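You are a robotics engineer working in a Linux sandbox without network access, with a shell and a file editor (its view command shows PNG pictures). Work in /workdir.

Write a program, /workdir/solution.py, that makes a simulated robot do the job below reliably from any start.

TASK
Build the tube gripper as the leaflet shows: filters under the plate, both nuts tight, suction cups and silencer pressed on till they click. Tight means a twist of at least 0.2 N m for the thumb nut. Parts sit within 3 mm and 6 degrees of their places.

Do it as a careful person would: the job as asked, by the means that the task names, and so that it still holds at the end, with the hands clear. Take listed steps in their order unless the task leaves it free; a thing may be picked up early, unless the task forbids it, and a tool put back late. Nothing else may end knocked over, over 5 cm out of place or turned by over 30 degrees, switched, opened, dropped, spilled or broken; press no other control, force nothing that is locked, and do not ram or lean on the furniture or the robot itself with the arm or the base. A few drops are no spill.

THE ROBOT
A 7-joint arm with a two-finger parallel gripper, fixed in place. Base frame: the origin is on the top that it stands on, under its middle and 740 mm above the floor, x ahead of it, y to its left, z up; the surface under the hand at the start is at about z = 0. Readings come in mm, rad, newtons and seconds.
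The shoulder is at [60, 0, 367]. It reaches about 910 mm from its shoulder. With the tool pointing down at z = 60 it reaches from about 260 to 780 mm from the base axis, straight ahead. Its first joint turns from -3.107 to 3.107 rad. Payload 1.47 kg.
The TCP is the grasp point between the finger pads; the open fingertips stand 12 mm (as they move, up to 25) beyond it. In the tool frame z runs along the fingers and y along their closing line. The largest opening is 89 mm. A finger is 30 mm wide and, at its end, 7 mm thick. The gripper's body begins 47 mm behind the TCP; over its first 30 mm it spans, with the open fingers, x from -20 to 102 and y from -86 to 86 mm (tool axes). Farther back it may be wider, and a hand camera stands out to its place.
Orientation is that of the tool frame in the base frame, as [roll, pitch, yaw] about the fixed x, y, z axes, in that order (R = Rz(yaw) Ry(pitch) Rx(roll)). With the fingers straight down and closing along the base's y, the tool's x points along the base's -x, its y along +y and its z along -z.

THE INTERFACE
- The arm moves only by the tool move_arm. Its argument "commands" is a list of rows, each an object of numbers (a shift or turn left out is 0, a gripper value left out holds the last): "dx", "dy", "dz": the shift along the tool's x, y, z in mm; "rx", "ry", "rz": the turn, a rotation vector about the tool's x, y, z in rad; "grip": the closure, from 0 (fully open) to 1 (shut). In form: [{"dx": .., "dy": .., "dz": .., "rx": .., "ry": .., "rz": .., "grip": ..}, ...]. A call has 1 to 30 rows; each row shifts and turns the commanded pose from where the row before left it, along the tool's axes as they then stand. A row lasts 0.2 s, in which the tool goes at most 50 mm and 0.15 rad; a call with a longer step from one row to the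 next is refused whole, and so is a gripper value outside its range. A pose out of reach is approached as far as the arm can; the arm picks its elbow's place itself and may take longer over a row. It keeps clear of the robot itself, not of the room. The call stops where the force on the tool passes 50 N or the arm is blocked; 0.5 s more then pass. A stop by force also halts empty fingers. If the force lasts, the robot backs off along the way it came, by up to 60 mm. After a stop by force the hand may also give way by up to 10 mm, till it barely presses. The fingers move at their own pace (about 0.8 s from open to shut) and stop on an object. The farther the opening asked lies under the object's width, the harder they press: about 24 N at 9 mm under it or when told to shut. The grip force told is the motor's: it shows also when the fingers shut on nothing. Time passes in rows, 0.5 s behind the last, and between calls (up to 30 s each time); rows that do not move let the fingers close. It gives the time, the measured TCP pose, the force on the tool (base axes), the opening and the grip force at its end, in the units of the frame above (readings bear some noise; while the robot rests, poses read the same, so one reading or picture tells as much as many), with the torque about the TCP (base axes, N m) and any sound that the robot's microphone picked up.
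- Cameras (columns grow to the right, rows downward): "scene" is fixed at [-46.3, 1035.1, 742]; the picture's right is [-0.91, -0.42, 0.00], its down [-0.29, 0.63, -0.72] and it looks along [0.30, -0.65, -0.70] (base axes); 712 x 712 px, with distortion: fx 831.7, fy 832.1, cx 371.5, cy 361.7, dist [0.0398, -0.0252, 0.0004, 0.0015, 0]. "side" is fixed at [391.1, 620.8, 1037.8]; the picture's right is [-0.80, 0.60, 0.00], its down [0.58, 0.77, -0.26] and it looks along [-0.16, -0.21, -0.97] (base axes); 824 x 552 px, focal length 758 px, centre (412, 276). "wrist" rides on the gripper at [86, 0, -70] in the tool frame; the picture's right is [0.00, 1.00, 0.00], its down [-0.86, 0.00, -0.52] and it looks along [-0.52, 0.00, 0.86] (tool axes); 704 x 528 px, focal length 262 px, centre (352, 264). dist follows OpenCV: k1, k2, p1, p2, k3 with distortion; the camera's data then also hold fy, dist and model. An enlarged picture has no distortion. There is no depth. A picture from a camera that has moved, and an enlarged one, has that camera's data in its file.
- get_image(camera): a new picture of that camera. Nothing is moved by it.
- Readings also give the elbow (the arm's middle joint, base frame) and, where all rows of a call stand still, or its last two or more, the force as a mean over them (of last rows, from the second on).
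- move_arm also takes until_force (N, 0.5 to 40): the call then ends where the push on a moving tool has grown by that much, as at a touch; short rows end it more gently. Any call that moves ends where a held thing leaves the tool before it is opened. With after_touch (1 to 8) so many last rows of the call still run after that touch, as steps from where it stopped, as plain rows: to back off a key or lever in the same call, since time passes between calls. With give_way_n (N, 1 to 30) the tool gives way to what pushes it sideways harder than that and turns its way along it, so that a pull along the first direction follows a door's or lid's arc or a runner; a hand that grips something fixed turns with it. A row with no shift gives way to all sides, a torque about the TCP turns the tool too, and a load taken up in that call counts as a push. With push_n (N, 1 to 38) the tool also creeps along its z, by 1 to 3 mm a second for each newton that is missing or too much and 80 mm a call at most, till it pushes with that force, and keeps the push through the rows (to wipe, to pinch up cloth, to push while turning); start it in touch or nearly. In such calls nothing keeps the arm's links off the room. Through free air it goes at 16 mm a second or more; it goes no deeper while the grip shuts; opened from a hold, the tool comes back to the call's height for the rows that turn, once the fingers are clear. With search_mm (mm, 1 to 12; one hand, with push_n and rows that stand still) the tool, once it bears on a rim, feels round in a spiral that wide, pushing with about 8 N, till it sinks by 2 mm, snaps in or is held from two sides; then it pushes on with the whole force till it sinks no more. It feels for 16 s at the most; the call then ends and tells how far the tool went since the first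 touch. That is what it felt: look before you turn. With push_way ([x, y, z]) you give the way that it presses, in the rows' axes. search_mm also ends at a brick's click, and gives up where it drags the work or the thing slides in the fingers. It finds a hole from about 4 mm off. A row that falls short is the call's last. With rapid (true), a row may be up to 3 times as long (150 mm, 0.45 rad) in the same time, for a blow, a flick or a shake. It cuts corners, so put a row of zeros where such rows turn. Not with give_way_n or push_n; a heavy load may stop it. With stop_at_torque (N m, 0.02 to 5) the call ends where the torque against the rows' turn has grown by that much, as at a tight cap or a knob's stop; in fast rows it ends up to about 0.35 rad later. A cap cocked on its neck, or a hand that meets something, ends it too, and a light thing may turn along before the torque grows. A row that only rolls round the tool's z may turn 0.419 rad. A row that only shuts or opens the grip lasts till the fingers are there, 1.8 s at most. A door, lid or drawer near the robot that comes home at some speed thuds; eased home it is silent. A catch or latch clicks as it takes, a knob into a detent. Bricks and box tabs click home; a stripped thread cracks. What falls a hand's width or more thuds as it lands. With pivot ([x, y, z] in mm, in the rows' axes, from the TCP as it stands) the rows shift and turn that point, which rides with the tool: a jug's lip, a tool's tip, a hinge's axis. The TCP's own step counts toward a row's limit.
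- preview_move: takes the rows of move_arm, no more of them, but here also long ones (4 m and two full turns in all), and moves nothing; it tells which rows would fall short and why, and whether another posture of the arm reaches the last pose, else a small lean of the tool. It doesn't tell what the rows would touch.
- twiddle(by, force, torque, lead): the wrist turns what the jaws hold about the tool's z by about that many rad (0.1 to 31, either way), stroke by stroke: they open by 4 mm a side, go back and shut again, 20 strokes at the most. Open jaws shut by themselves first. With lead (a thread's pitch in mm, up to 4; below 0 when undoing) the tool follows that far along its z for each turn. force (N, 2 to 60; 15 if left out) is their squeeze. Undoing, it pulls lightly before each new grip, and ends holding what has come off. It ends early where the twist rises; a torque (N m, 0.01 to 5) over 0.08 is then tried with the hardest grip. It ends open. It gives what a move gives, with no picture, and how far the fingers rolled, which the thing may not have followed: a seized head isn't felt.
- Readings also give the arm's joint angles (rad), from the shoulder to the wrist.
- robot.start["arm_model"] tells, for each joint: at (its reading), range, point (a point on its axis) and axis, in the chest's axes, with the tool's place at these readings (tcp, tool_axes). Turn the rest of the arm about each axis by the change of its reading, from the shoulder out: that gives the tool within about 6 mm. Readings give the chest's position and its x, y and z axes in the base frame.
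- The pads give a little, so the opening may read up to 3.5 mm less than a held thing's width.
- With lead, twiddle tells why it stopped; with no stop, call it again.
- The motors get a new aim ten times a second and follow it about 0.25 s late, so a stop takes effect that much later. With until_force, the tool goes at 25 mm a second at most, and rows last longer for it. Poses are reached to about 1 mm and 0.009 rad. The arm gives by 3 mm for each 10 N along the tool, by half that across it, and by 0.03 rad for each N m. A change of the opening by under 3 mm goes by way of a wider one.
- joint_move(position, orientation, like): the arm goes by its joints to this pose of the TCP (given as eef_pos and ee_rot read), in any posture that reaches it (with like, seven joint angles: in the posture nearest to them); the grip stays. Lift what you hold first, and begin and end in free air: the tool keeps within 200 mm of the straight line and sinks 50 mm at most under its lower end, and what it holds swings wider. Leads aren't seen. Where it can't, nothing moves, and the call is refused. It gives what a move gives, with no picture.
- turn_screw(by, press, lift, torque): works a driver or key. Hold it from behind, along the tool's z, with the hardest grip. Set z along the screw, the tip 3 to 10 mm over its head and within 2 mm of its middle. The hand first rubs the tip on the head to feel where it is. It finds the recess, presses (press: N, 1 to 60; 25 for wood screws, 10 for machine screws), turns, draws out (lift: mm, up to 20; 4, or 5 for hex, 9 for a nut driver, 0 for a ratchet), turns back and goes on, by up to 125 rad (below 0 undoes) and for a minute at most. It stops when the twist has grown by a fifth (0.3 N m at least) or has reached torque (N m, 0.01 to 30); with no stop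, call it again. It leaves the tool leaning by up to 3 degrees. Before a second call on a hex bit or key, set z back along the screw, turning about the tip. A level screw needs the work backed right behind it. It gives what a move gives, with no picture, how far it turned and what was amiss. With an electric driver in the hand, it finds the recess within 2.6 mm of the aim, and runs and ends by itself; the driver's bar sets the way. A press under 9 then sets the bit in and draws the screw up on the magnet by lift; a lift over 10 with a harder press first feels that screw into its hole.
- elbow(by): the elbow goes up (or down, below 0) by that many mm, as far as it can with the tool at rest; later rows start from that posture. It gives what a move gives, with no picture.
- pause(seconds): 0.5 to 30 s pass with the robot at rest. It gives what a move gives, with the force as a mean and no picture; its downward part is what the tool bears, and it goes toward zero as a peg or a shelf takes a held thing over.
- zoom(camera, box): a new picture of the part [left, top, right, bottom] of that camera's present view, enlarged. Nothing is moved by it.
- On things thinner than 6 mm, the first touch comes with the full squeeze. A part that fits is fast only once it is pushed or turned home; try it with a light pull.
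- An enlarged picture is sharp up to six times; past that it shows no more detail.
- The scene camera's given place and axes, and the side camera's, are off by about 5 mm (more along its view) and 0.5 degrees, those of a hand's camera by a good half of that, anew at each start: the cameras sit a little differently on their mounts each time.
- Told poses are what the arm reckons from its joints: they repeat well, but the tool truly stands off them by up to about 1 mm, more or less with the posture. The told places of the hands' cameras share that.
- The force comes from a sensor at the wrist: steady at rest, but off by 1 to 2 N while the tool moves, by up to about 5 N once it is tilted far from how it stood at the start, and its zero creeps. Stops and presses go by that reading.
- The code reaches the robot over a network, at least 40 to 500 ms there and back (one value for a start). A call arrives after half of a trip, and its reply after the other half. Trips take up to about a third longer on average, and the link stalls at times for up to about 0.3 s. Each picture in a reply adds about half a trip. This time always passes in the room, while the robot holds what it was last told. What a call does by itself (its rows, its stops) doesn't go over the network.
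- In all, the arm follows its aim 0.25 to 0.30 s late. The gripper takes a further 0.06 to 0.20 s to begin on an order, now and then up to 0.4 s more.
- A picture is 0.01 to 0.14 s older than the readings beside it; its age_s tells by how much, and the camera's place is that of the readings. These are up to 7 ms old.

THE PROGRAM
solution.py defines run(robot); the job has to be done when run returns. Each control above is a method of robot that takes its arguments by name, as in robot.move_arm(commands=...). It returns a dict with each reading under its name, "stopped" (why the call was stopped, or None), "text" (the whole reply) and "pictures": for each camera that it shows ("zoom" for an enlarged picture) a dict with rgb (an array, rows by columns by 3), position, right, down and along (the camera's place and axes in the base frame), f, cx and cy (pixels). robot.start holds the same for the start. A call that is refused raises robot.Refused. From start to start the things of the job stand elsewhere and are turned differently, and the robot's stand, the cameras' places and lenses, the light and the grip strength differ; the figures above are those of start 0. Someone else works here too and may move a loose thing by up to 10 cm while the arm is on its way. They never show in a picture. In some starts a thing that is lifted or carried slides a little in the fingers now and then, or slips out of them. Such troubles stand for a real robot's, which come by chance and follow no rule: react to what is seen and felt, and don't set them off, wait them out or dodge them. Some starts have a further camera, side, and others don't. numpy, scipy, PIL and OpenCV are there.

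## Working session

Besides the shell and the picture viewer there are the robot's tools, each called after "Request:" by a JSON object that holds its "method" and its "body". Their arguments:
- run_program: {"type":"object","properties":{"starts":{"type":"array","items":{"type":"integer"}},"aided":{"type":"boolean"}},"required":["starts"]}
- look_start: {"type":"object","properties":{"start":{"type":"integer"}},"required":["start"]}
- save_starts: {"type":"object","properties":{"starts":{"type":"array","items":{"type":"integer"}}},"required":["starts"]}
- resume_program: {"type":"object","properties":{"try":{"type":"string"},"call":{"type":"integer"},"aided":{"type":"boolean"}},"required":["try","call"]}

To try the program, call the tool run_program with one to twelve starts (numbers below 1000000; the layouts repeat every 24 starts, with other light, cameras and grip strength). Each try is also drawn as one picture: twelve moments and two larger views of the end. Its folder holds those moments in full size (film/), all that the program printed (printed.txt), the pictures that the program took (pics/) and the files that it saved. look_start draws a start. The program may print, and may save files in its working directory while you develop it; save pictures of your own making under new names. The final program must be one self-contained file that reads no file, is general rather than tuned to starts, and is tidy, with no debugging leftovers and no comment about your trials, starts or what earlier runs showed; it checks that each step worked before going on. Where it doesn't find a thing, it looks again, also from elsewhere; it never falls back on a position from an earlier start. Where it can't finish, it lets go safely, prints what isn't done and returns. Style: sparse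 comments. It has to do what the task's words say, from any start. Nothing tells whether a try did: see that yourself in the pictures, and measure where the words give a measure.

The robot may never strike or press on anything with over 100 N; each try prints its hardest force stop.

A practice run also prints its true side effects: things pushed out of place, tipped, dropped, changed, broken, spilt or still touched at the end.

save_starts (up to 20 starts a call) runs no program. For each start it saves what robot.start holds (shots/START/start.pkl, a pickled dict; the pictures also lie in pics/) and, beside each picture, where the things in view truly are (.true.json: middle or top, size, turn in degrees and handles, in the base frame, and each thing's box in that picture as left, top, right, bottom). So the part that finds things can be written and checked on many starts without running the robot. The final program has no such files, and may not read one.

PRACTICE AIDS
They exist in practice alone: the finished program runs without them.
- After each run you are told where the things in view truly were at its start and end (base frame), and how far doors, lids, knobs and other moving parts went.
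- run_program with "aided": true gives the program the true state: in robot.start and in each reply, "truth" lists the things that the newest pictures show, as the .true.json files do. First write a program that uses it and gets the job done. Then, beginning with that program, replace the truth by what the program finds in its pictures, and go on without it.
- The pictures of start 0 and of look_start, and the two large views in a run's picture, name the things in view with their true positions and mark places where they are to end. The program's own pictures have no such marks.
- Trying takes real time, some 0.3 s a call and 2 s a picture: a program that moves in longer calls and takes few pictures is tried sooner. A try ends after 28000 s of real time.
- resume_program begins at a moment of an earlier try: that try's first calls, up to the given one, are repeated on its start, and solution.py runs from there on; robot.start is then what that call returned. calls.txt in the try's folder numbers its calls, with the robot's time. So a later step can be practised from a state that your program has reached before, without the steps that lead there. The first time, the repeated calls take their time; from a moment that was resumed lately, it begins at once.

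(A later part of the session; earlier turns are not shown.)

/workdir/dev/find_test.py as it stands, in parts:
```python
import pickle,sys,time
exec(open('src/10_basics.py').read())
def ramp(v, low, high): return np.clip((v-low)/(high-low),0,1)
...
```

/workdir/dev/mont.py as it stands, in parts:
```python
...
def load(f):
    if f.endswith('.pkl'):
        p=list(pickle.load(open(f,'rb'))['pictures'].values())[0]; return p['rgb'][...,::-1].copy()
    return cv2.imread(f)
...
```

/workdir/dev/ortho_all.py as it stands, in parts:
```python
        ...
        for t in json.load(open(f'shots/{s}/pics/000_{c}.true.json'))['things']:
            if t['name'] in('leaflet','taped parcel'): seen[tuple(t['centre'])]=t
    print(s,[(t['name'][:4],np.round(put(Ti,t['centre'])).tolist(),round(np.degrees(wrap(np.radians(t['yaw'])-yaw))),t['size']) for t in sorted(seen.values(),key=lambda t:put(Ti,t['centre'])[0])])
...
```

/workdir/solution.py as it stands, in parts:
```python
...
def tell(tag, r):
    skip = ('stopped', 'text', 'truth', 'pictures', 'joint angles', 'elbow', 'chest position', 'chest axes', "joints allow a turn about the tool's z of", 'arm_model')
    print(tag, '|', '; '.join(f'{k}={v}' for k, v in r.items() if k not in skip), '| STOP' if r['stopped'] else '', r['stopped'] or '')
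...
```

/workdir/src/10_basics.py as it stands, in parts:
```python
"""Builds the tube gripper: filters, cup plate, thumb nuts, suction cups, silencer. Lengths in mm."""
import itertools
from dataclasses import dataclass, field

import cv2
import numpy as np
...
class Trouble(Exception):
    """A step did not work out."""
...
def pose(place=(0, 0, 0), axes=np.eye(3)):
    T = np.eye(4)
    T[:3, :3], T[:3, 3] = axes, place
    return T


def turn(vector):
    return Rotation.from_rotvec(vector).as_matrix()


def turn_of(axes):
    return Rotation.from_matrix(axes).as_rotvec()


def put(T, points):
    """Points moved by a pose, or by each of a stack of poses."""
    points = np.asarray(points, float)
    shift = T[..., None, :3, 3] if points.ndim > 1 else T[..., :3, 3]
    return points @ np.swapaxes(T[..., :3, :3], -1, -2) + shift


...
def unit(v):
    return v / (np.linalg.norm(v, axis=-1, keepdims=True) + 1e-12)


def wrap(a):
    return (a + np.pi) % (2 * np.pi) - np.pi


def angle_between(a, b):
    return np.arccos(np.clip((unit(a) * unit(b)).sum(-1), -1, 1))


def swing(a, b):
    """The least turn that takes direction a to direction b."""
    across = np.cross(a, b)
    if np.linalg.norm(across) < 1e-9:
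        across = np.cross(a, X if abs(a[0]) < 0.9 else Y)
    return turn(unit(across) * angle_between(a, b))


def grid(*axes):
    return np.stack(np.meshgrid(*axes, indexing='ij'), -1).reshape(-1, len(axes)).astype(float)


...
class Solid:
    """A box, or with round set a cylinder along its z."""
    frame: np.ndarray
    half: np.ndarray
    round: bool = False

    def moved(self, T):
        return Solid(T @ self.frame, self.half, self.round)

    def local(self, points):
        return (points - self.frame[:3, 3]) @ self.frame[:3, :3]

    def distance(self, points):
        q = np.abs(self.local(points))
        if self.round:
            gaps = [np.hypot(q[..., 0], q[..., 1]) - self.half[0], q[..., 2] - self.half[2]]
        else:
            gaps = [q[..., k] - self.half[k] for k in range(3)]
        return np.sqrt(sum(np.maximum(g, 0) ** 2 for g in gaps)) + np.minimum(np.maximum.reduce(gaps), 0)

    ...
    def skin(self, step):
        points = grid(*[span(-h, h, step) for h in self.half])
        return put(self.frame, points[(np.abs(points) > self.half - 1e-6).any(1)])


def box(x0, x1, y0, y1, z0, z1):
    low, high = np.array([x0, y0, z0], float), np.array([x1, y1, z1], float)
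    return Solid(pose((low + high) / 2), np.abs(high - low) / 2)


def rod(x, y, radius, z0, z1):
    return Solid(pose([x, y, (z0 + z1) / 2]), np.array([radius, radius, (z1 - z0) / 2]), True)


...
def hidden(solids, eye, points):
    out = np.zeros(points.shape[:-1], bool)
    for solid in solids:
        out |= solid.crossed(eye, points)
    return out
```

View /workdir/tmp/m.png

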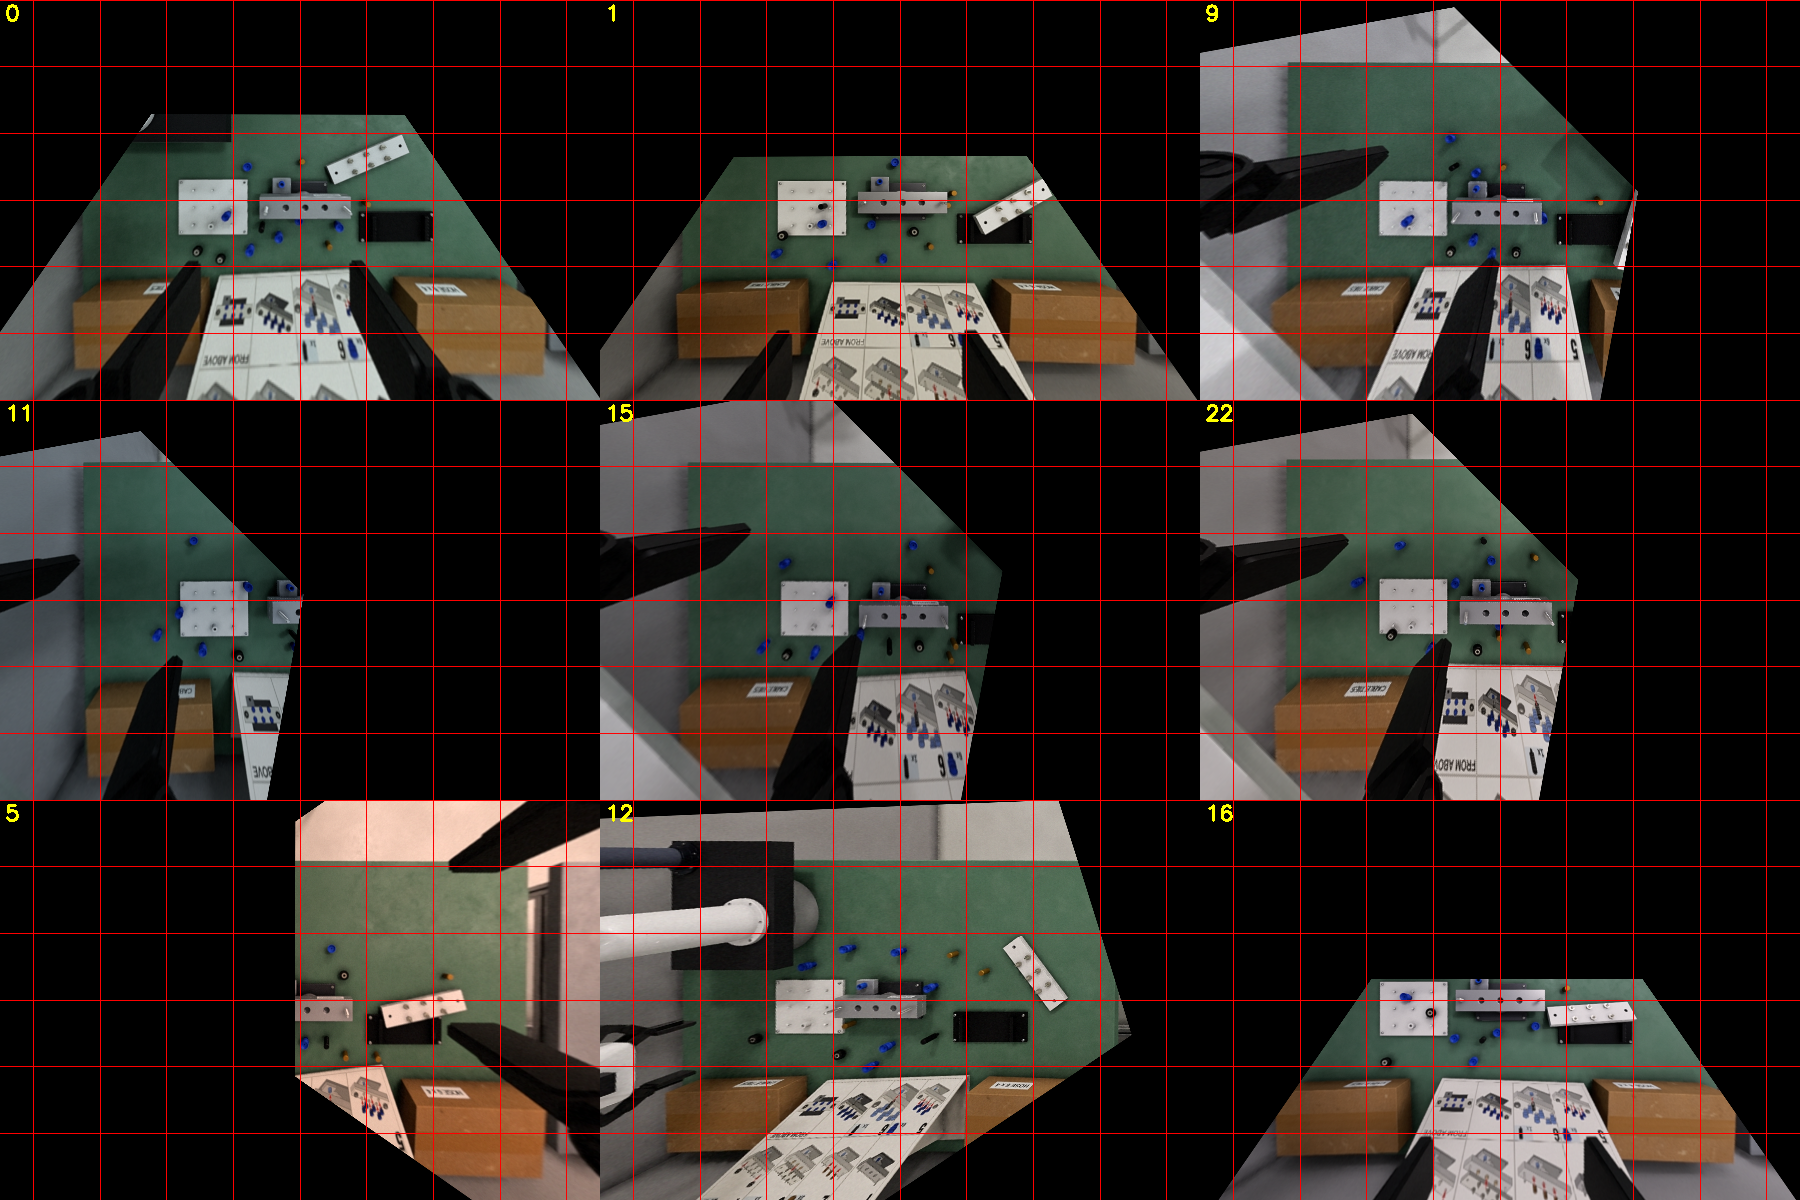

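View /workdir/tmp/m2.png

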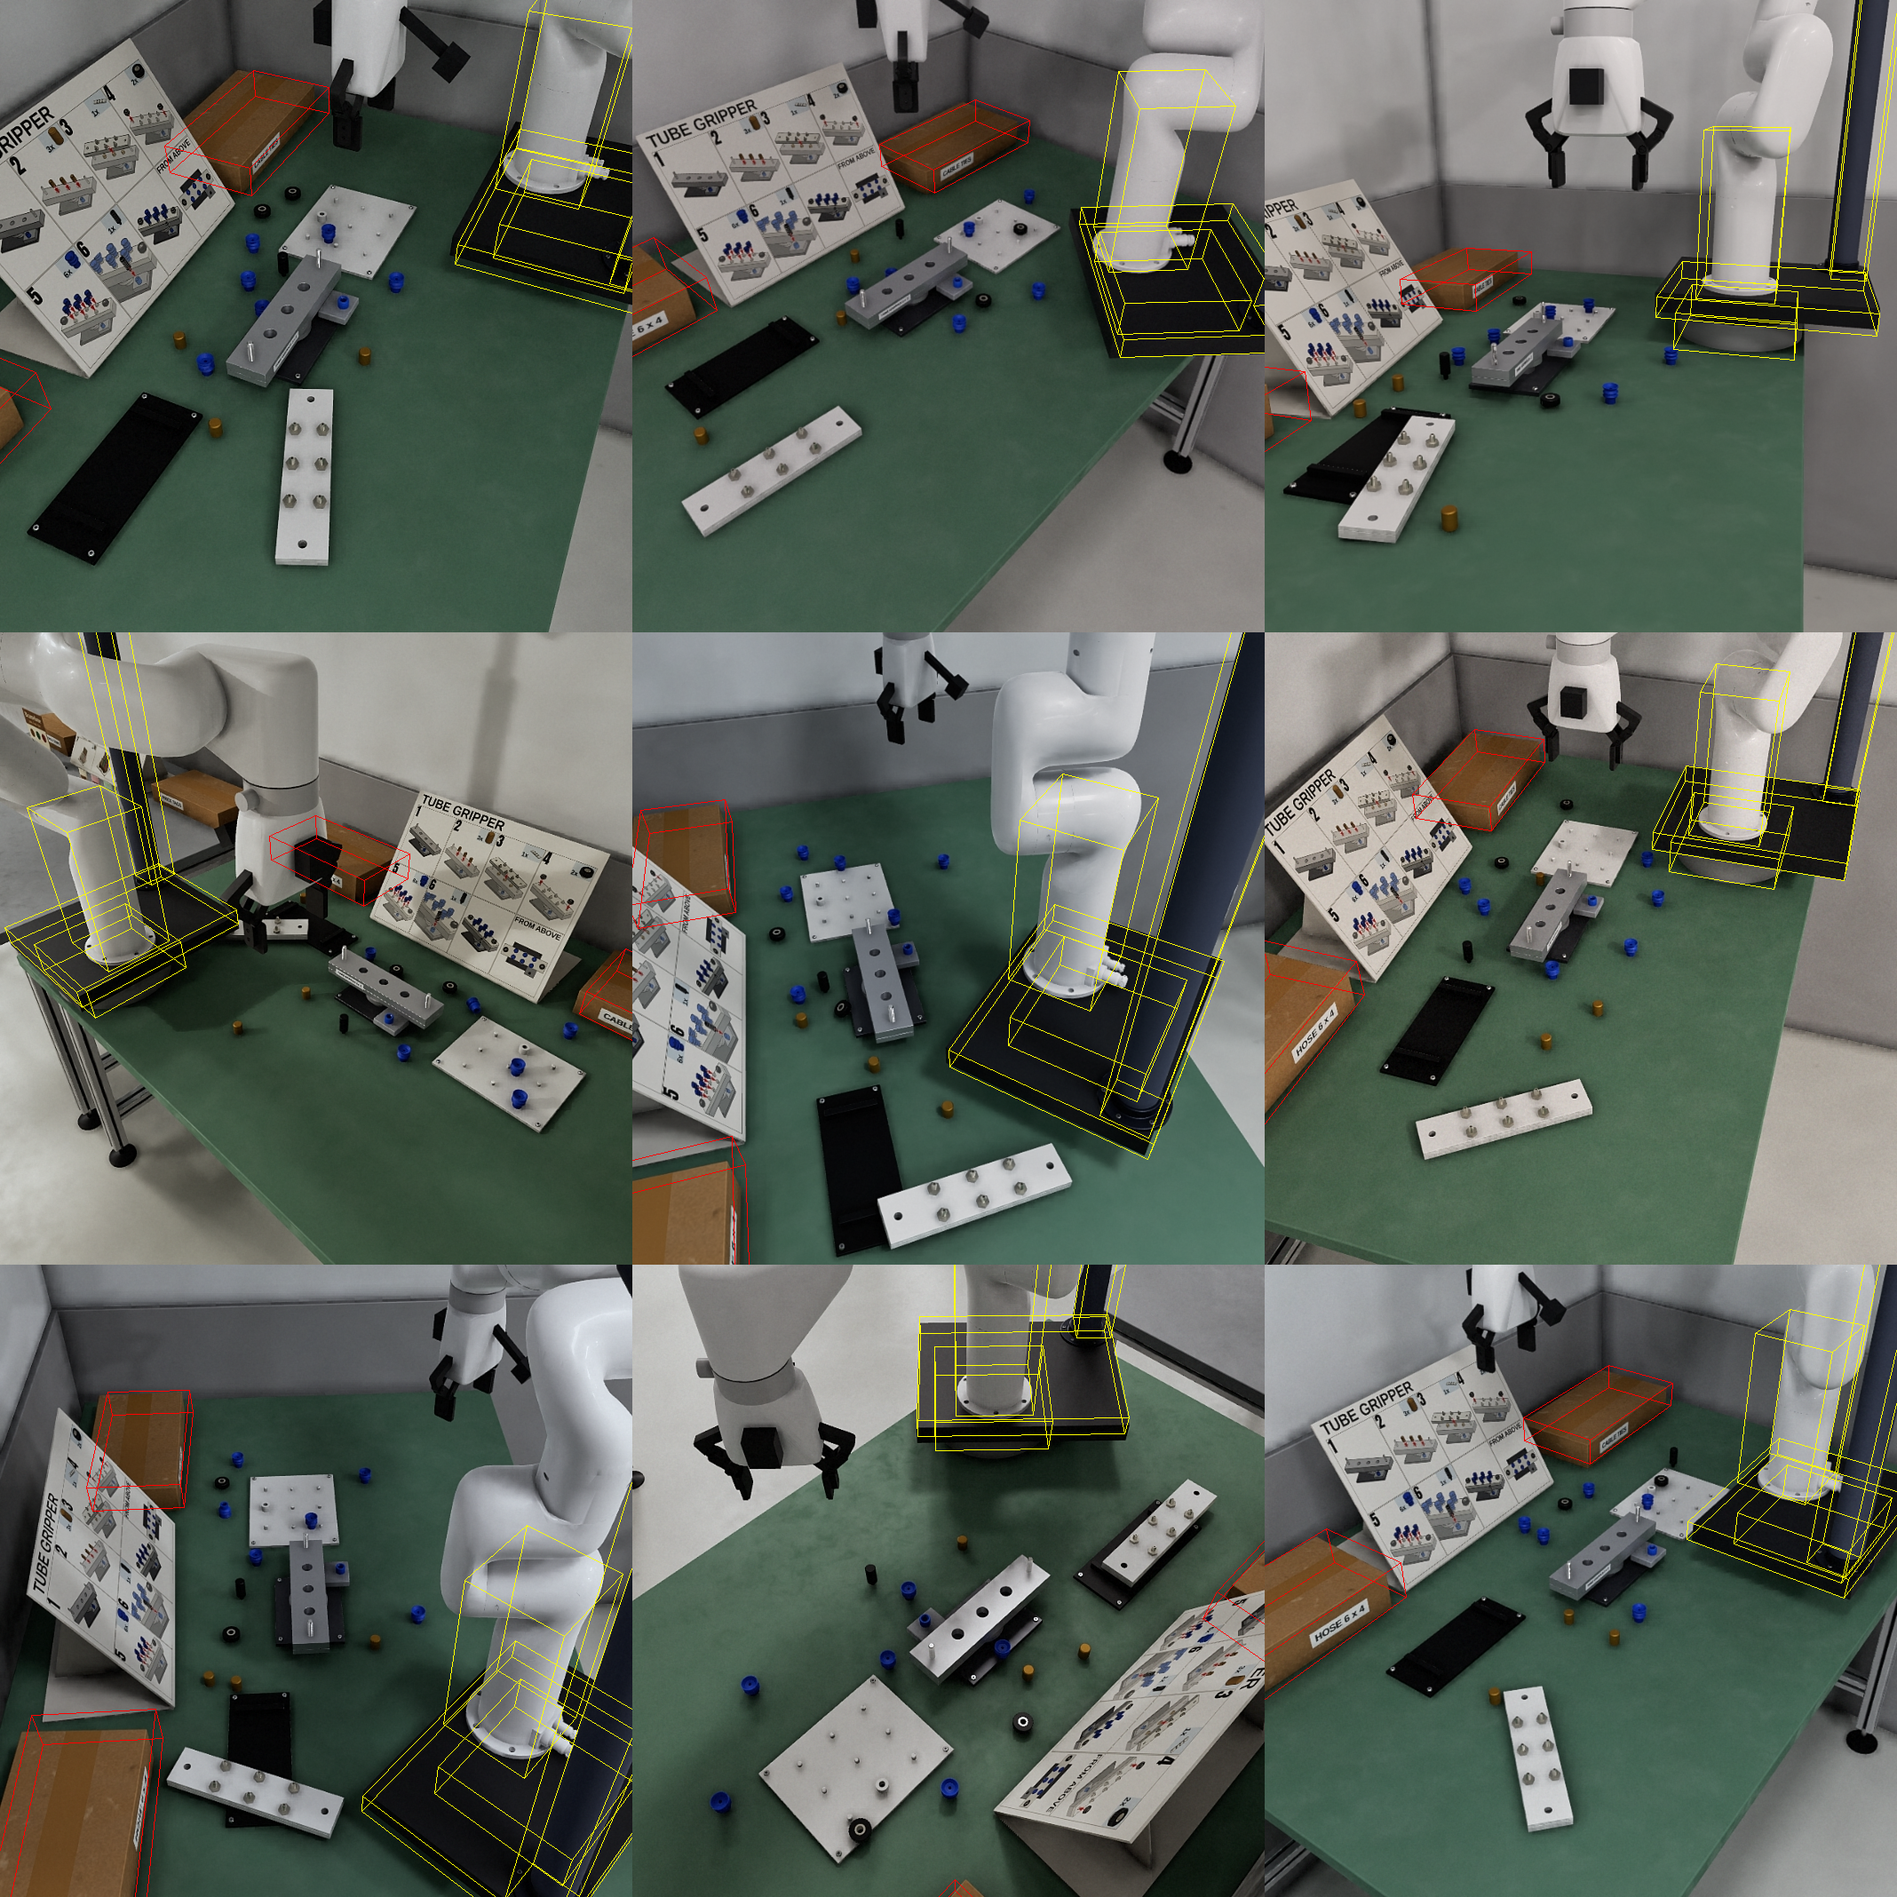

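```bash
cd /workdir && python3 - <<'E'
import re
s=open('src/10_basics.py').read()
s=s.replace('''    half: np.ndarray
    round: bool = False

    def moved(self, T):
        return Solid(T @ self.frame, self.half, self.round)
''','''    half: np.ndarray
    round: bool = False
    colour: str = ''

    def moved(self, T):
        return Solid(T @ self.frame, self.half, self.round, self.colour)
''')
s=s.replace('''def box(x0, x1, y0, y1, z0, z1):''','''def box(x0, x1, y0, y1, z0, z1, colour=''):''').replace('np.abs(high - low) / 2)','np.abs(high - low) / 2, False, colour)')
s=s.replace('''def rod(x, y, radius, z0, z1):''','''def rod(x, y, radius, z0, z1, colour=''):''').replace('(z1 - z0) / 2]), True)','(z1 - z0) / 2]), True, colour)')
s=s.rstrip()+'''


def gaps(solids, points, most=30.0):
    """Each point's distance from the nearest solid, up to most."""
    flat = points.reshape(-1, 3)
    out = np.full(len(flat), most)
    columns = np.ascontiguousarray(flat.T)
    low, high = columns.min(1), columns.max(1)
    for solid in solids:
        middle, size = solid.frame[:3, 3], np.abs(solid.frame[:3, :3]) @ solid.half + most
        if (middle + size < low).any() or (middle - size > high).any():
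            continue
        near = np.flatnonzero(np.all([np.abs(c - m) < s for c, m, s in zip(columns, middle, size)], 0))
        out[near] = np.minimum(out[near], solid.distance(flat[near]))
    return out.reshape(points.shape[:-1])


def cheapest(prior, penalty, batch=40):
    """The index and cost of the least prior + penalty; penalties are worked out only where needed."""
    order = np.argsort(prior)[:np.isfinite(prior).sum()]
    best, least = None, np.inf
    for chunk in np.split(order, range(batch, len(order), batch)):
        if not len(chunk) or prior[chunk[0]] >= least:
            break
        cost = prior[chunk] + penalty(chunk)
        if cost.min() < least:
            best, least = chunk[cost.argmin()], cost.min()
    return best, least


'''
s=s.replace('''            gaps = [np.hypot''','''            sides = [np.hypot''').replace('''            gaps = [q[''','''            sides = [q[''').replace('for g in gaps)) + np.minimum(np.maximum.reduce(gaps), 0)','for s in sides)) + np.minimum(np.maximum.reduce(sides), 0)').replace('np.maximum(g, 0) ** 2','np.maximum(s, 0) ** 2')
s=s.replace('import itertools\nfrom dataclasses import dataclass, field\n','from dataclasses import dataclass\nfrom functools import lru_cache\n')
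open('src/10_basics.py','w').write(s)
E
cat > src/20_robot.py <<'E'
# ---------------------------------------------------------------- the robot

SHOULDER = np.array([60.0, 0, 367])
UPPER_ARM, FOREARM, FOREARM_BEND = 297.7, 351.2, 0.2225
CAMERA = pose([86, 0, -70], np.array([[0, 1, 0], [-0.8575, 0, -0.5145], [-0.5145, 0, 0.8575]]).T)
WIDEST = 88.8
MAST = np.array([-103.0, 184])
STAND = [box(-140, 133, -127, 218, 62, 101, 'dark'), rod(0, 0, 118, 0, 62, 'dark'), rod(60, 0, 68, 100, 440),
         box(-55, 0, -40, 40, 100, 165), rod(*MAST, 45, 100, 1200, 'dark')]
DOWN = np.diag([1.0, -1, -1])


def tip_depth(opening):
    """How far the fingertips stand beyond the TCP."""
    return np.sqrt(57 ** 2 - ((opening - 17) / 2) ** 2) - 32.4


def finger_solids(opening):
    h, t = opening / 2, tip_depth(opening)
    return [box(x0, x1, side * y0, side * y1, z0, z1, 'dark') for side in (-1, 1) for x0, x1, y0, y1, z0, z1 in (
        (-16, 16, h, h + 7.5, t - 40, t), (-8.5, 8.5, h + 7.5, h + 14.5, t - 40, t - 6.5))]


def body_solids(opening):
    h, t = opening / 2, tip_depth(opening)
    links = [box(x0, x1, side * y0, side * y1, z0, z1, 'dark') for side in (-1, 1) for x0, x1, y0, y1, z0, z1 in (
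        (-14.5, 14.5, h + 2, h + 17.5, t - 53, t - 40), (-9, 9, h + 2, h + 50, t - 85, t - 53))]
    return links + [box(-21, 29, -52, 52, -80, -48), box(-37, 37, -52, 52, -155, -80),
                    box(-56, -33, -25, 25, -120, -82), box(-48, 48, -48, 48, -290, -155)]


@lru_cache(None)
def hand_skin(opening):
    """Points on the hand, and the extra room that each one wants."""
    camera = [box(74, 109, -13, 13, -100, -66), box(36, 74, -6, 6, -130, -95)]
    fine = np.vstack([s.skin(5) for s in finger_solids(opening)])
    fine = fine[(fine[:, 2] > tip_depth(opening) - 12) | (np.arange(len(fine)) % 3 == 0)]
    coarse = np.vstack([s.skin(14 if s.frame[2, 3] > -90 else 30) for s in body_solids(opening) + camera])
    return np.vstack([fine, coarse]), np.r_[np.zeros(len(fine)), np.clip(-coarse[:, 2] / 12, 2, 10)]


def hand_gaps(solids, tools, opening):
    """The least free room round the hand at each of the tool's poses."""
    points, extra = hand_skin(round(opening))
    return (gaps(solids, put(tools, points)) - extra).min(-1)


def bearing(place):
    return np.arctan2(place[..., 1], place[..., 0] - SHOULDER[0])


def posture(tools):
    """The cost of each pose for the arm with its elbow up (infinite where it can't), and the last joint's angle."""
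    along = tools[..., :3, 2]
    flange = tools[..., :3, 3] - 247 * along - SHOULDER
    side = unit(np.cross(Z, flange))
    offset = unit(np.cross(along, side))
    for _ in range(6):
        wrist = flange - 76 * offset
        stretch = np.linalg.norm(wrist, axis=-1, keepdims=True)
        side = unit(np.cross(Z, wrist))
        rise = np.arccos(np.clip((UPPER_ARM ** 2 + stretch ** 2 - FOREARM ** 2) / (2 * UPPER_ARM * stretch), -1, 1))
        elbow = UPPER_ARM * (np.cos(rise) * unit(wrist) + np.sin(rise) * np.cross(unit(wrist), side))
        forearm = unit(wrist - elbow)
        forearm = np.cos(FOREARM_BEND) * forearm + np.sin(FOREARM_BEND) * np.cross(side, forearm)
        hinge = unit(np.cross(forearm, along))
        hinge *= np.where((hinge * side).sum(-1, keepdims=True) < 0, -1, 1)
        offset = unit(offset + np.cross(along, hinge))
    roll = np.arctan2(-(offset * tools[..., :3, 1]).sum(-1), (offset * tools[..., :3, 0]).sum(-1))
    twist, stretch = angle_between(hinge, side), stretch[..., 0]
    mast = np.linalg.norm((elbow + SHOULDER)[..., :2] - MAST, axis=-1)
    cost = (np.maximum(np.abs(roll) - 2, 0) + np.maximum(twist - 0.5, 0) * 2 + np.maximum(stretch - 620, 0) / 15
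            + np.maximum(210 - stretch, 0) / 30)
    able = (np.abs(roll) < 2.85) & (twist < 1.15) & (stretch < 643) & (stretch > 160) & (mast > 125)
    return np.where(able, cost, np.inf), roll


def to_polar(tool, roll):
    """A pose as radius, bearing, height, spin and lean, in which the arm's ways are straight."""
    place, way = tool[:3, 3], bearing(tool[:3, 3])
    axes = turn(-way * Z) @ tool[:3, :3]
    lean = swing(-Z, axes[:, 2])
    heading = lean.T @ axes[:, 0]
    spin = wrap(np.arctan2(heading[1], heading[0]) + roll) - roll
    return np.r_[np.linalg.norm((place - SHOULDER)[:2]), way, place[2], spin, turn_of(lean)[:2]]


def from_polar(polar):
    radius, way, height, spin = polar[:, :4].T
    tools = np.tile(np.eye(4), (len(polar), 1, 1))
    lean = turn(np.column_stack([polar[:, 4:], 0 * way]))
    tools[:, :3, :3] = turn(np.outer(way, Z)) @ lean @ turn(np.outer(spin, Z)) @ DOWN
    tools[:, :3, 3] = np.column_stack([SHOULDER[0] + radius * np.cos(way), radius * np.sin(way), height])
    return tools


def polar_way(corners, step):
    points = []
    for a, b in zip(corners, corners[1:]):
        d = b - a
        length = np.linalg.norm([d[0], d[1] * max(a[0], b[0]), d[2]])
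        count = int(np.ceil(max(length / step, (abs(d[1] + d[3]) + np.linalg.norm(d[4:])) / 0.13)))
        points += list(np.linspace(a, b, count + 1)[1:])
    return from_polar(np.array(points or [corners[-1]]))


class Arm:
    def __init__(self, robot):
        self.robot = robot
        self.note(robot.start)

    def note(self, reply):
        self.tool = pose(reply['eef_pos'], Rotation.from_euler('xyz', reply['ee_rot']).as_matrix())
        self.opening, self.roll = reply['gripper_width'], reply['joint angles'][6]
        self.reply = reply
        return reply

    def rows(self, way, step):
        rows, last = [], self.tool
        for tool in way:
            shift, spin = tool[:3, 3] - last[:3, 3], turn_of(last[:3, :3].T @ tool[:3, :3])
            count = int(np.ceil(max(np.linalg.norm(shift) / step, np.linalg.norm(spin) / 0.145, 1)))
            for k in range(count):
                axes = last[:3, :3] @ turn(spin * k / count)
                rows.append(dict(zip(('dx', 'dy', 'dz', 'rx', 'ry', 'rz'), (np.r_[shift @ axes, spin] / count).tolist())))
            last = tool
        return rows

    def move(self, rows, **options):
        return self.note(self.robot.move_arm(commands=rows, **options))

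    def follow(self, way, step=48, opening=None):
        """Goes through the poses and comes to rest."""
        rows = self.rows(way, step) + [{}]
        if opening is not None:
            rows[0]['grip'] = 1 - opening / WIDEST
        for k in range(0, len(rows), 30):
            if self.move(rows[k:k + 30])['stopped']:
                raise Trouble('the arm was stopped: ' + self.reply['stopped'])

    def settle(self, tool):
        for _ in range(3):
            off = np.linalg.norm(tool[:3, 3] - self.tool[:3, 3])
            if off < 0.5 and np.linalg.norm(turn_of(tool[:3, :3].T @ self.tool[:3, :3])) < 0.005:
                return
            self.follow([tool], 20)
        if np.linalg.norm(tool[:3, 3] - self.tool[:3, 3]) > 3:
            raise Trouble('a pose is out of reach')

    def feel(self, tool, force, step=5):
        """Goes toward the pose till it touches; whether it did."""
        distance = np.linalg.norm(tool[:3, 3] - self.tool[:3, 3])
        return bool(self.move(self.rows([tool], max(step, distance / 28))[:30], until_force=force)['stopped'])

    def open(self, opening):
        self.move([{'grip': 1 - min(opening, WIDEST) / WIDEST}])

    def raise_elbow(self):
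        aside = np.cross(unit((self.tool[:3, 3] - SHOULDER) * [1, 1, 0]), self.reply['elbow'] - SHOULDER)[2]
        if abs(aside) > 70:
            self.note(self.robot.elbow(by=200))


E
cat > src/30_bench.py <<'E'
# ---------------------------------------------------------------- the kit

BODY_TOP = 54
BOARD = box(-361, -161, -97, 63, 0, 6, 'white')
REST = box(169, 387, -121, -33, 0, 6, 'dark')
FIXTURES = [
    box(-117, 117, -28, 28, 32, BODY_TOP, 'white'), rod(0, 0, 31, 8, 32), box(-75, 75, -55, 55, 0, 8, 'dark'),
    rod(-100, 0, 4, BODY_TOP, 84), rod(100, 0, 4, BODY_TOP, 84),
    box(-85, -35, 28, 70, 20, 32), rod(-60, 56, 7.5, 32, 44, 'blue'),
    BOARD, *[rod(x, y, 3, 6, 12) for x in (-317, -261, -206) for y in (33, -17, -68)], rod(-261, -68, 7, 6, 19),
    REST, box(198, 208, -115, -39, 6, 18, 'dark'), box(348, 358, -115, -39, 6, 18, 'dark')]
ROOM = [box(-2000, 2000, -2000, 2000, -100, 0), box(-900, -670, -900, 900, 0, 900), box(-900, 900, -700, -440, 0, 900)]
LEAFLET = [box(-210, 210, -90, 0, 0, 297, 'white').moved(pose([0, 97, 0], turn(0.44 * X)))]
PARCEL = [box(-160, 160, -85, 85, 0, 70, 'bronze')]


E
cat > dev/gather_tail.py <<'E'
import pickle, time
exec_find = None
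class Job:
    def __init__(self, robot):
        self.robot, self.arm = robot, Arm(robot)
    def solids(self):
        return self.fixed
    def travel(self, tool, opening=None):
        arm = self.arm
        width = arm.opening if opening is None else opening
        a, b = to_polar(arm.tool, arm.roll), to_polar(tool, posture(tool)[1])
        solids = self.solids()
        ends = hand_gaps(solids, np.array([arm.tool, tool]), width).min()
        for height in (0, 150, 190, 240, 300, 370):
            over = [np.r_[p[:2], max(p[2], height), p[3:]] for p in (a, b)]
            way = polar_way([a, *over, b], 45)
            if hand_gaps(solids, polar_way([a, *over, b], 15), width).min() >= min(15, ends - 1):
                break
        else:
            print('no way')
        t0 = arm.reply['time_s']
        arm.follow(way, opening=opening)
        j = np.array(arm.reply['joint angles'])
        print('travel h', height, 'rows', len(way), 't', round(arm.reply['time_s'] - t0, 1), 'off', np.round(arm.tool[:3, 3] - tool[:3, 3], 1), np.round(turn_of(tool[:3, :3].T @ arm.tool[:3, :3]), 3), 'j', j.round(2), 'roll', posture(tool)[1].round(2), 'aside', np.cross(unit((arm.tool[:3, 3] - SHOULDER) * [1, 1, 0]), arm.reply['elbow'] - SHOULDER)[2].round())
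    def viewpoint(self, target, distance, rays, size):
        spin, lean, off, far = grid(np.linspace(-2.6, 2.6, 13), [0, 0.3, 0.55], [0.3, 0.52, 0.72], [1, 1.25, 1.55]).T
        tools = from_polar(np.column_stack([0 * spin, 0 * spin + bearing(target), 0 * spin, spin, 0 * spin, -lean]))
        ray = np.einsum('nij,nj->ni', tools[:, :3, :3], np.column_stack([-np.sin(off), 0 * off, np.cos(off)]))
        eyes = target - distance * far[:, None] * ray
        tools[:, :3, 3] = eyes - tools[:, :3, :3] @ CAMERA[:3, 3]
        cost, roll = posture(tools)
        cost += lean + 2 * (far - 1) + 2 * np.abs(angle_between(ray, -Z) - (0.5 if size > 100 else 0.68)) + 0.12 * np.abs(roll - self.arm.roll)
        cost += (size > 100) * np.maximum(off - 0.3, 0) * 3
        for other in rays:
            cost += 4 * np.maximum(1.0 - angle_between(ray, other), 0)
        solids = self.solids()
        marks = target + grid([-6, 6], [-6, 6], [0, 6])
        blind = [s for s in solids if s.distance(marks).min() > 1]
        def penalty(chunk):
            room = hand_gaps(solids, tools[chunk], WIDEST)
            return np.where(room > 18, [6 * hidden(blind, eye, marks).mean() for eye in eyes[chunk]], np.inf)
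        best, c = cheapest(cost, penalty)
        print('view', target.round(), 'spin', spin[best].round(2), 'lean', lean[best], 'off', off[best], 'far', far[best], 'cost', round(c, 2))
        rays.append(ray[best])
        self.travel(tools[best])
    def shoot(self, target, size, name):
        cam = self.arm.tool @ CAMERA
        c = (target - cam[:3, 3]) @ cam[:3, :3]
        half = np.clip(size / 2 * 262 / c[2], 44, 264) * np.array([4 / 3, 1])
        middle = np.clip(c[:2] / c[2] * 262 + [352, 264], half, [704, 528] - half)
        r = self.robot.zoom(camera='wrist', box=np.round(np.r_[middle - half, middle + half]).astype(int).tolist()) if half[1] < 250 else self.robot.get_image(camera='wrist')
        d = list(r['pictures'].values())[0]
        self.log.append(dict(name=name, pic=d, tool=self.arm.tool, opening=self.arm.opening, target=target, truth=r.get('truth')))
        for t in r.get('truth') or []:
            self.truth[t['name'], tuple(t['centre'])] = t

def run(robot):
    t0 = time.time()
    job = Job(robot); arm = job.arm; job.log = []; job.truth = {}
    eef = np.array(robot.start['eef_pos'])
    x, y, yaw = min(STATIONS, key=lambda s: np.linalg.norm(np.array(s[0]) - eef))[1]
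    yaw = round(yaw / (np.pi / 4)) * np.pi / 4
    S = pose([x, y, 0], turn(yaw * Z))
    job.fixed = STAND + moved(FIXTURES + ROOM + moved(LEAFLET, pose([0, -290, 0])) + moved(PARCEL, pose([-446, -310, 0])) + moved(PARCEL, pose([410, -310, 0])) + [box(-480, 520, -200, 250, 0, 45)][:0], S)
    try:
        p = to_polar(arm.tool, arm.roll); print('start polar', p.round(2), 'j', arm.reply['joint angles'], arm.reply['elbow'])
        p[3] = np.clip(p[3], -1.2, 1.2)
        job.travel(from_polar(p[None])[0], WIDEST)
        arm.raise_elbow(); print('elbow', arm.reply['elbow'], arm.reply['joint angles'], arm.reply['text'][-200:].replace('\n', '|'))
        for x in (0, 330, -330):
            rays = []
            for k in range(3):
                P = put(S, [x, 20, 0]); job.viewpoint(P, 380, rays, 600); job.shoot(P, 2000, f'wide{x}_{k}')
            if x == 0:
                rays = []
                for k in range(4):
                    P = put(S, [0, 10, 56]); job.viewpoint(P, 220, rays, 200); job.shoot(P, 220, f'body{k}')
        for (name, c), t in list(job.truth.items()):
            if name in ('leaflet', 'taped parcel'): continue
            rays = []
            for k in range(2):
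                P = np.array(c, float); big = name == 'cup plate'
                job.viewpoint(P, 260 if big else 220, rays, 200 if big else 70); job.shoot(P, 250 if big else 70, name)
    finally:
        pickle.dump(dict(log=job.log, truth=job.truth, station=S, start=robot.start), open('log.pkl', 'wb'))
        print('sim', arm.reply['time_s'], 'real', time.time() - t0, 'at', t0)
E
python3 - <<'E'
import pickle
S=pickle.load(open('/workdir/tmp/stations.pkl','rb'))
L=[(pickle.load(open(f'/workdir/shots/{s}/start.pkl','rb'))['eef_pos'],[float(v) for v in S[s]]) for s in range(24)]
open('/workdir/dev/stations.py','w').write('STATIONS = '+repr([([float(v) for v in a],b) for a,b in L])+'\n')
E
cat src/10_basics.py src/20_robot.py src/30_bench.py dev/stations.py dev/gather_tail.py > solution.py
cat > dev/fake.py <<'E'
import pickle,sys,numpy as np
from scipy.spatial.transform import Rotation as Rot
exec(open('solution.py').read())
class Fake:
    def __init__(s,k):
        s.start=pickle.load(open(f'shots/{k}/start.pkl','rb')); s.r=dict(s.start); s.p=np.array(s.r['eef_pos']); s.R=Rot.from_euler('xyz',s.r['ee_rot']).as_matrix()
        import json; s.truth=list({tuple(t['centre']):t for c in ('scene','side','wrist') for t in json.load(open(f'shots/{k}/pics/000_{c}.true.json'))['things']}.values())
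    def move_arm(s,commands,**k):
        assert len(commands)<=30
        for c in commands:
            d=[c.get(k,0) for k in ('dx','dy','dz')]; r=[c.get(k,0) for k in ('rx','ry','rz')]; assert np.linalg.norm(d)<=50 and np.linalg.norm(r)<=.15
            s.p=s.p+s.R@d; s.R=s.R@turn(r); s.r['time_s']+=.2
            c,roll=posture(pose(s.p,s.R))
        s.r['time_s']+=.5
        s.r.update({'eef_pos':s.p,'ee_rot':Rot.from_matrix(s.R).as_euler('xyz'),'joint angles':[0]*6+[float(roll)]}); return dict(s.r)
    def elbow(s,by): return dict(s.r)
    def zoom(s,camera,box):
        assert 0<=box[0] and 0<=box[1] and box[2]<=704 and box[3]<=528
        return dict(pictures=dict(zoom={}),truth=s.truth)
    def get_image(s,camera): return dict(pictures=dict(zoom={}),truth=s.truth)
run(Fake(int(sys.argv[1])))
E
python3 dev/fake.py 6 | cut -c1-110 | head -70; rm -f log.pkl
```

```text
start polar [469.8    0.   379.5    3.14   0.    -0.  ] j [1.733, -0.698, -1.349, 1.876, -0.681, 1.475, -2.616
travel h 0 rows 15 t 3.7 off [ 0. -0.  0.] [ 0.  0. -0.] j [ 0.   0.   0.   0.   0.   0.  -1.2] roll -1.2 asid
elbow [138.9, -168.9, 599.2] [0, 0, 0, 0, 0, 0, -1.2004766009805063] t angles: [1.733, -0.698, -1.349, 1.876, 
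view [455. 275.   0.] spin -1.73 lean 0.3 off 0.52 far 1.0 cost 6.03
travel h 0 rows 21 t 4.9 off [0. 0. 0.] [ 0. -0.  0.] j [0.  0.  0.  0.  0.  0.  1.3] roll 1.3 aside -186.0
view [455. 275.   0.] spin 0.0 lean 0.0 off 0.52 far 1.0 cost 6.86
travel h 0 rows 16 t 3.9 off [0. 0. 0.] [-0.  0. -0.] j [ 0.  0.  0.  0.  0.  0. -0.] roll 0.0 aside -184.0
view [455. 275.   0.] spin 1.73 lean 0.3 off 0.52 far 1.0 cost 7.39
travel h 0 rows 16 t 3.9 off [0. 0. 0.] [-0. -0.  0.] j [ 0.   0.   0.   0.   0.   0.  -1.3] roll -1.3 aside -
view [455. 285.  56.] spin 1.3 lean 0.0 off 0.3 far 1.0 cost 0.4
travel h 0 rows 6 t 1.9 off [0. 0. 0.] [-0.  0. -0.] j [ 0.    0.    0.    0.    0.    0.   -1.34] roll -1.34 
view [455. 285.  56.] spin -1.73 lean 0.55 off 0.3 far 1.0 cost 1.66
travel h 0 rows 28 t 6.3 off [0. 0. 0.] [ 0. -0.  0.] j [0.   0.   0.   0.   0.   0.   1.62] roll 1.62 aside -
view [455. 285.  56.] spin -0.87 lean 0.0 off 0.72 far 1.0 cost 2.14
travel h 0 rows 11 t 2.9 off [0. 0. 0.] [0. 0. 0.] j [0.   0.   0.   0.   0.   0.   0.78] roll 0.78 aside -185
view [455. 285.  56.] spin 2.17 lean 0.55 off 0.72 far 1.0 cost 3.73
travel h 0 rows 28 t 6.3 off [0. 0. 0.] [-0. -0.  0.] j [ 0.    0.    0.    0.    0.    0.   -2.17] roll -2.17
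view [125. 275.   0.] spin 1.73 lean 0.0 off 0.3 far 1.0 cost 0.46
travel h 0 rows 8 t 2.3 off [-0. -0. -0.] [-0. -0.  0.] j [ 0.    0.    0.    0.    0.    0.   -1.64] roll -1.
view [125. 275.   0.] spin -1.3 lean 0.0 off 0.52 far 1.0 cost 1.74
travel h 0 rows 24 t 5.5 off [ 0. -0.  0.] [0. 0. 0.] j [0.   0.   0.   0.   0.   0.   0.99] roll 0.99 aside -
view [125. 275.   0.] spin 0.43 lean 0.0 off 0.72 far 1.0 cost 3.37
travel h 0 rows 14 t 3.5 off [0. 0. 0.] [-0.  0. -0.] j [ 0.    0.    0.    0.    0.    0.   -0.27] roll -0.27
view [785. 275.   0.] spin 1.73 lean 0.3 off 0.3 far 1.0 cost 0.56
travel h 0 rows 18 t 4.3 off [0. 0. 0.] [-0. -0. -0.] j [ 0.    0.    0.    0.    0.    0.   -1.68] roll -1.68
view [785. 275.   0.] spin -1.3 lean 0.3 off 0.52 far 1.0 cost 2.06
travel h 0 rows 24 t 5.5 off [ 0. -0.  0.] [0. 0. 0.] j [0.   0.   0.   0.   0.   0.   1.12] roll 1.12 aside -
view [785. 275.   0.] spin 1.3 lean 0.3 off 0.52 far 1.0 cost 4.17
travel h 0 rows 21 t 4.9 off [0. 0. 0.] [-0.  0. -0.] j [ 0.    0.    0.    0.    0.    0.   -1.12] roll -1.12
view [312.  64.  11.] spin 0.87 lean 0.0 off 0.72 far 1.0 cost 0.13
travel h 0 rows 11 t 2.9 off [ 0. -0.  0.] [-0.  0. -0.] j [ 0.    0.    0.    0.    0.    0.   -0.72] roll -0
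view [312.  64.  11.] spin -0.87 lean 0.0 off 0.72 far 1.0 cost 0.25
travel h 0 rows 14 t 3.5 off [0. 0. 0.] [0. 0. 0.] j [0.   0.   0.   0.   0.   0.   0.72] roll 0.72 aside -176
view [ 86. 451.  11.] spin -0.87 lean 0.0 off 0.72 far 1.0 cost 0.09
travel h 150 rows 18 t 4.3 off [ 0. -0.  0.] [0. 0. 0.] j [0.   0.   0.   0.   0.   0.   0.78] roll 0.78 aside
view [ 86. 451.  11.] spin 0.87 lean 0.0 off 0.72 far 1.0 cost 0.27
travel h 0 rows 14 t 3.5 off [0. 0. 0.] [-0.  0. -0.] j [ 0.    0.    0.    0.    0.    0.   -0.78] roll -0.78
view [334. 215.  11.] spin 0.87 lean 0.0 off 0.72 far 1.0 cost 0.08
travel h 150 rows 12 t 3.1 off [-0.  0. -0.] [-0.  0. -0.] j [ 0.    0.    0.    0.    0.    0.   -0.75] roll 
view [334. 215.  11.] spin -0.87 lean 0.0 off 0.72 far 1.0 cost 0.26
travel h 150 rows 16 t 3.9 off [ 0. -0.  0.] [0. 0. 0.] j [0.   0.   0.   0.   0.   0.   0.75] roll 0.75 aside
view [101. 286.  18.] spin -0.87 lean 0.0 off 0.3 far 1.0 cost 0.42
travel h 0 rows 9 t 2.5 off [ 0. -0. -0.] [0. 0. 0.] j [0.   0.   0.   0.   0.   0.   0.89] roll 0.89 aside -9
view [101. 286.  18.] spin 1.73 lean 0.0 off 0.52 far 1.0 cost 1.83
travel h 0 rows 21 t 4.9 off [0. 0. 0.] [-0. -0.  0.] j [ 0.    0.    0.    0.    0.    0.   -1.58] roll -1.58
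view [523. 424.   8.] spin 2.17 lean 0.0 off 0.72 far 1.0 cost 0.22
travel h 0 rows 13 t 3.3 off [-0. -0.  0.] [-0. -0.  0.] j [ 0.    0.    0.    0.    0.    0.   -2.08] roll -2
view [523. 424.   8.] spin -0.87 lean 0.0 off 0.72 far 1.0 cost 0.43
travel h 0 rows 24 t 5.5 off [-0.  0.  0.] [0. 0. 0.] j [0.  0.  0.  0.  0.  0.  0.8] roll 0.8 aside -181.0
view [414. 393.   8.] spin -0.87 lean 0.0 off 0.72 far 1.0 cost 0.08
travel h 0 rows 3 t 1.3 off [0. 0. 0.] [0. 0. 0.] j [0.   0.   0.   0.   0.   0.   0.79] roll 0.79 aside -177.
view [414. 393.   8.] spin 1.3 lean 0.0 off 0.72 far 1.0 cost 0.32
travel h 150 rows 21 t 4.9 off [0. 0. 0.] [-0.  0. -0.] j [ 0.   0.   0.   0.   0.   0.  -1.2] roll -1.2 aside
view [346. 392.  13.] spin 1.3 lean 0.0 off 0.72 far 1.0 cost 0.08
travel h 0 rows 2 t 1.1 off [ 0.  0. -0.] [-0.  0. -0.] j [ 0.    0.    0.    0.    0.    0.   -1.19] roll -1.
view [346. 392.  13.] spin -0.43 lean 0.0 off 0.72 far 1.0 cost 0.27
travel h 0 rows 14 t 3.5 off [-0.  0.  0.] [0. 0. 0.] j [0.   0.   0.   0.   0.   0.   0.39] roll 0.39 aside -
view [747. 470.  13.] spin -1.3 lean 0.55 off 0.52 far 1.0 cost 0.75
travel h 0 rows 14 t 3.5 off [-0.  0.  0.] [ 0.  0. -0.] j [0.   0.   0.   0.   0.   0.   1.22] roll 1.22 asid
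view [747. 470.  13.] spin 1.3 lean 0.55 off 0.52 far 1.0 cost 0.95
travel h 0 rows 21 t 4.9 off [0. 0. 0.] [-0.  0. -0.] j [ 0.    0.    0.    0.    0.    0.   -1.22] roll -1.22
view [568. 220.  13.] spin 1.3 lean 0.0 off 0.72 far 1.0 cost 0.08
travel h 150 rows 8 t 2.3 off [ 0.  0. -0.] [-0.  0. -0.] j [ 0.   0.   0.   0.   0.   0.  -1.2] roll -1.2 asi
view [568. 220.  13.] spin -0.43 lean 0.0 off 0.72 far 1.0 cost 0.27
travel h 150 rows 16 t 3.9 off [0. 0. 0.] [0. 0. 0.] j [0.   0.   0.   0.   0.   0.   0.39] roll 0.39 aside -1
view [761. 264.  19.] spin -1.3 lean 0.3 off 0.72 far 1.0 cost 0.42
travel h 0 rows 10 t 2.7 off [-0.  0.  0.] [ 0.  0. -0.] j [0.   0.   0.   0.   0.   0.   1.19] roll 1.19 asid
view [761. 264.  19.] spin 1.3 lean 0.3 off 0.72 far 1.0 cost 0.61
travel h 0 rows 21 t 4.9 off [ 0. -0.  0.] [-0.  0. -0.] j [ 0.    0.    0.    0.    0.    0.   -1.19] roll -1
view [587. 411.  11.] spin 1.73 lean 0.0 off 0.72 far 1.0 cost 0.13
```

```bash
cd /workdir && sed -i 's/P = put(S, \[x, 20, 0\]); job.viewpoint(P, 380/P = put(S, [x, 20, 56]); job.viewpoint(P, 330/' dev/gather_tail.py && cat src/10_basics.py src/20_robot.py src/30_bench.py dev/stations.py dev/gather_tail.py > solution.py
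```

```text
(no output)
```

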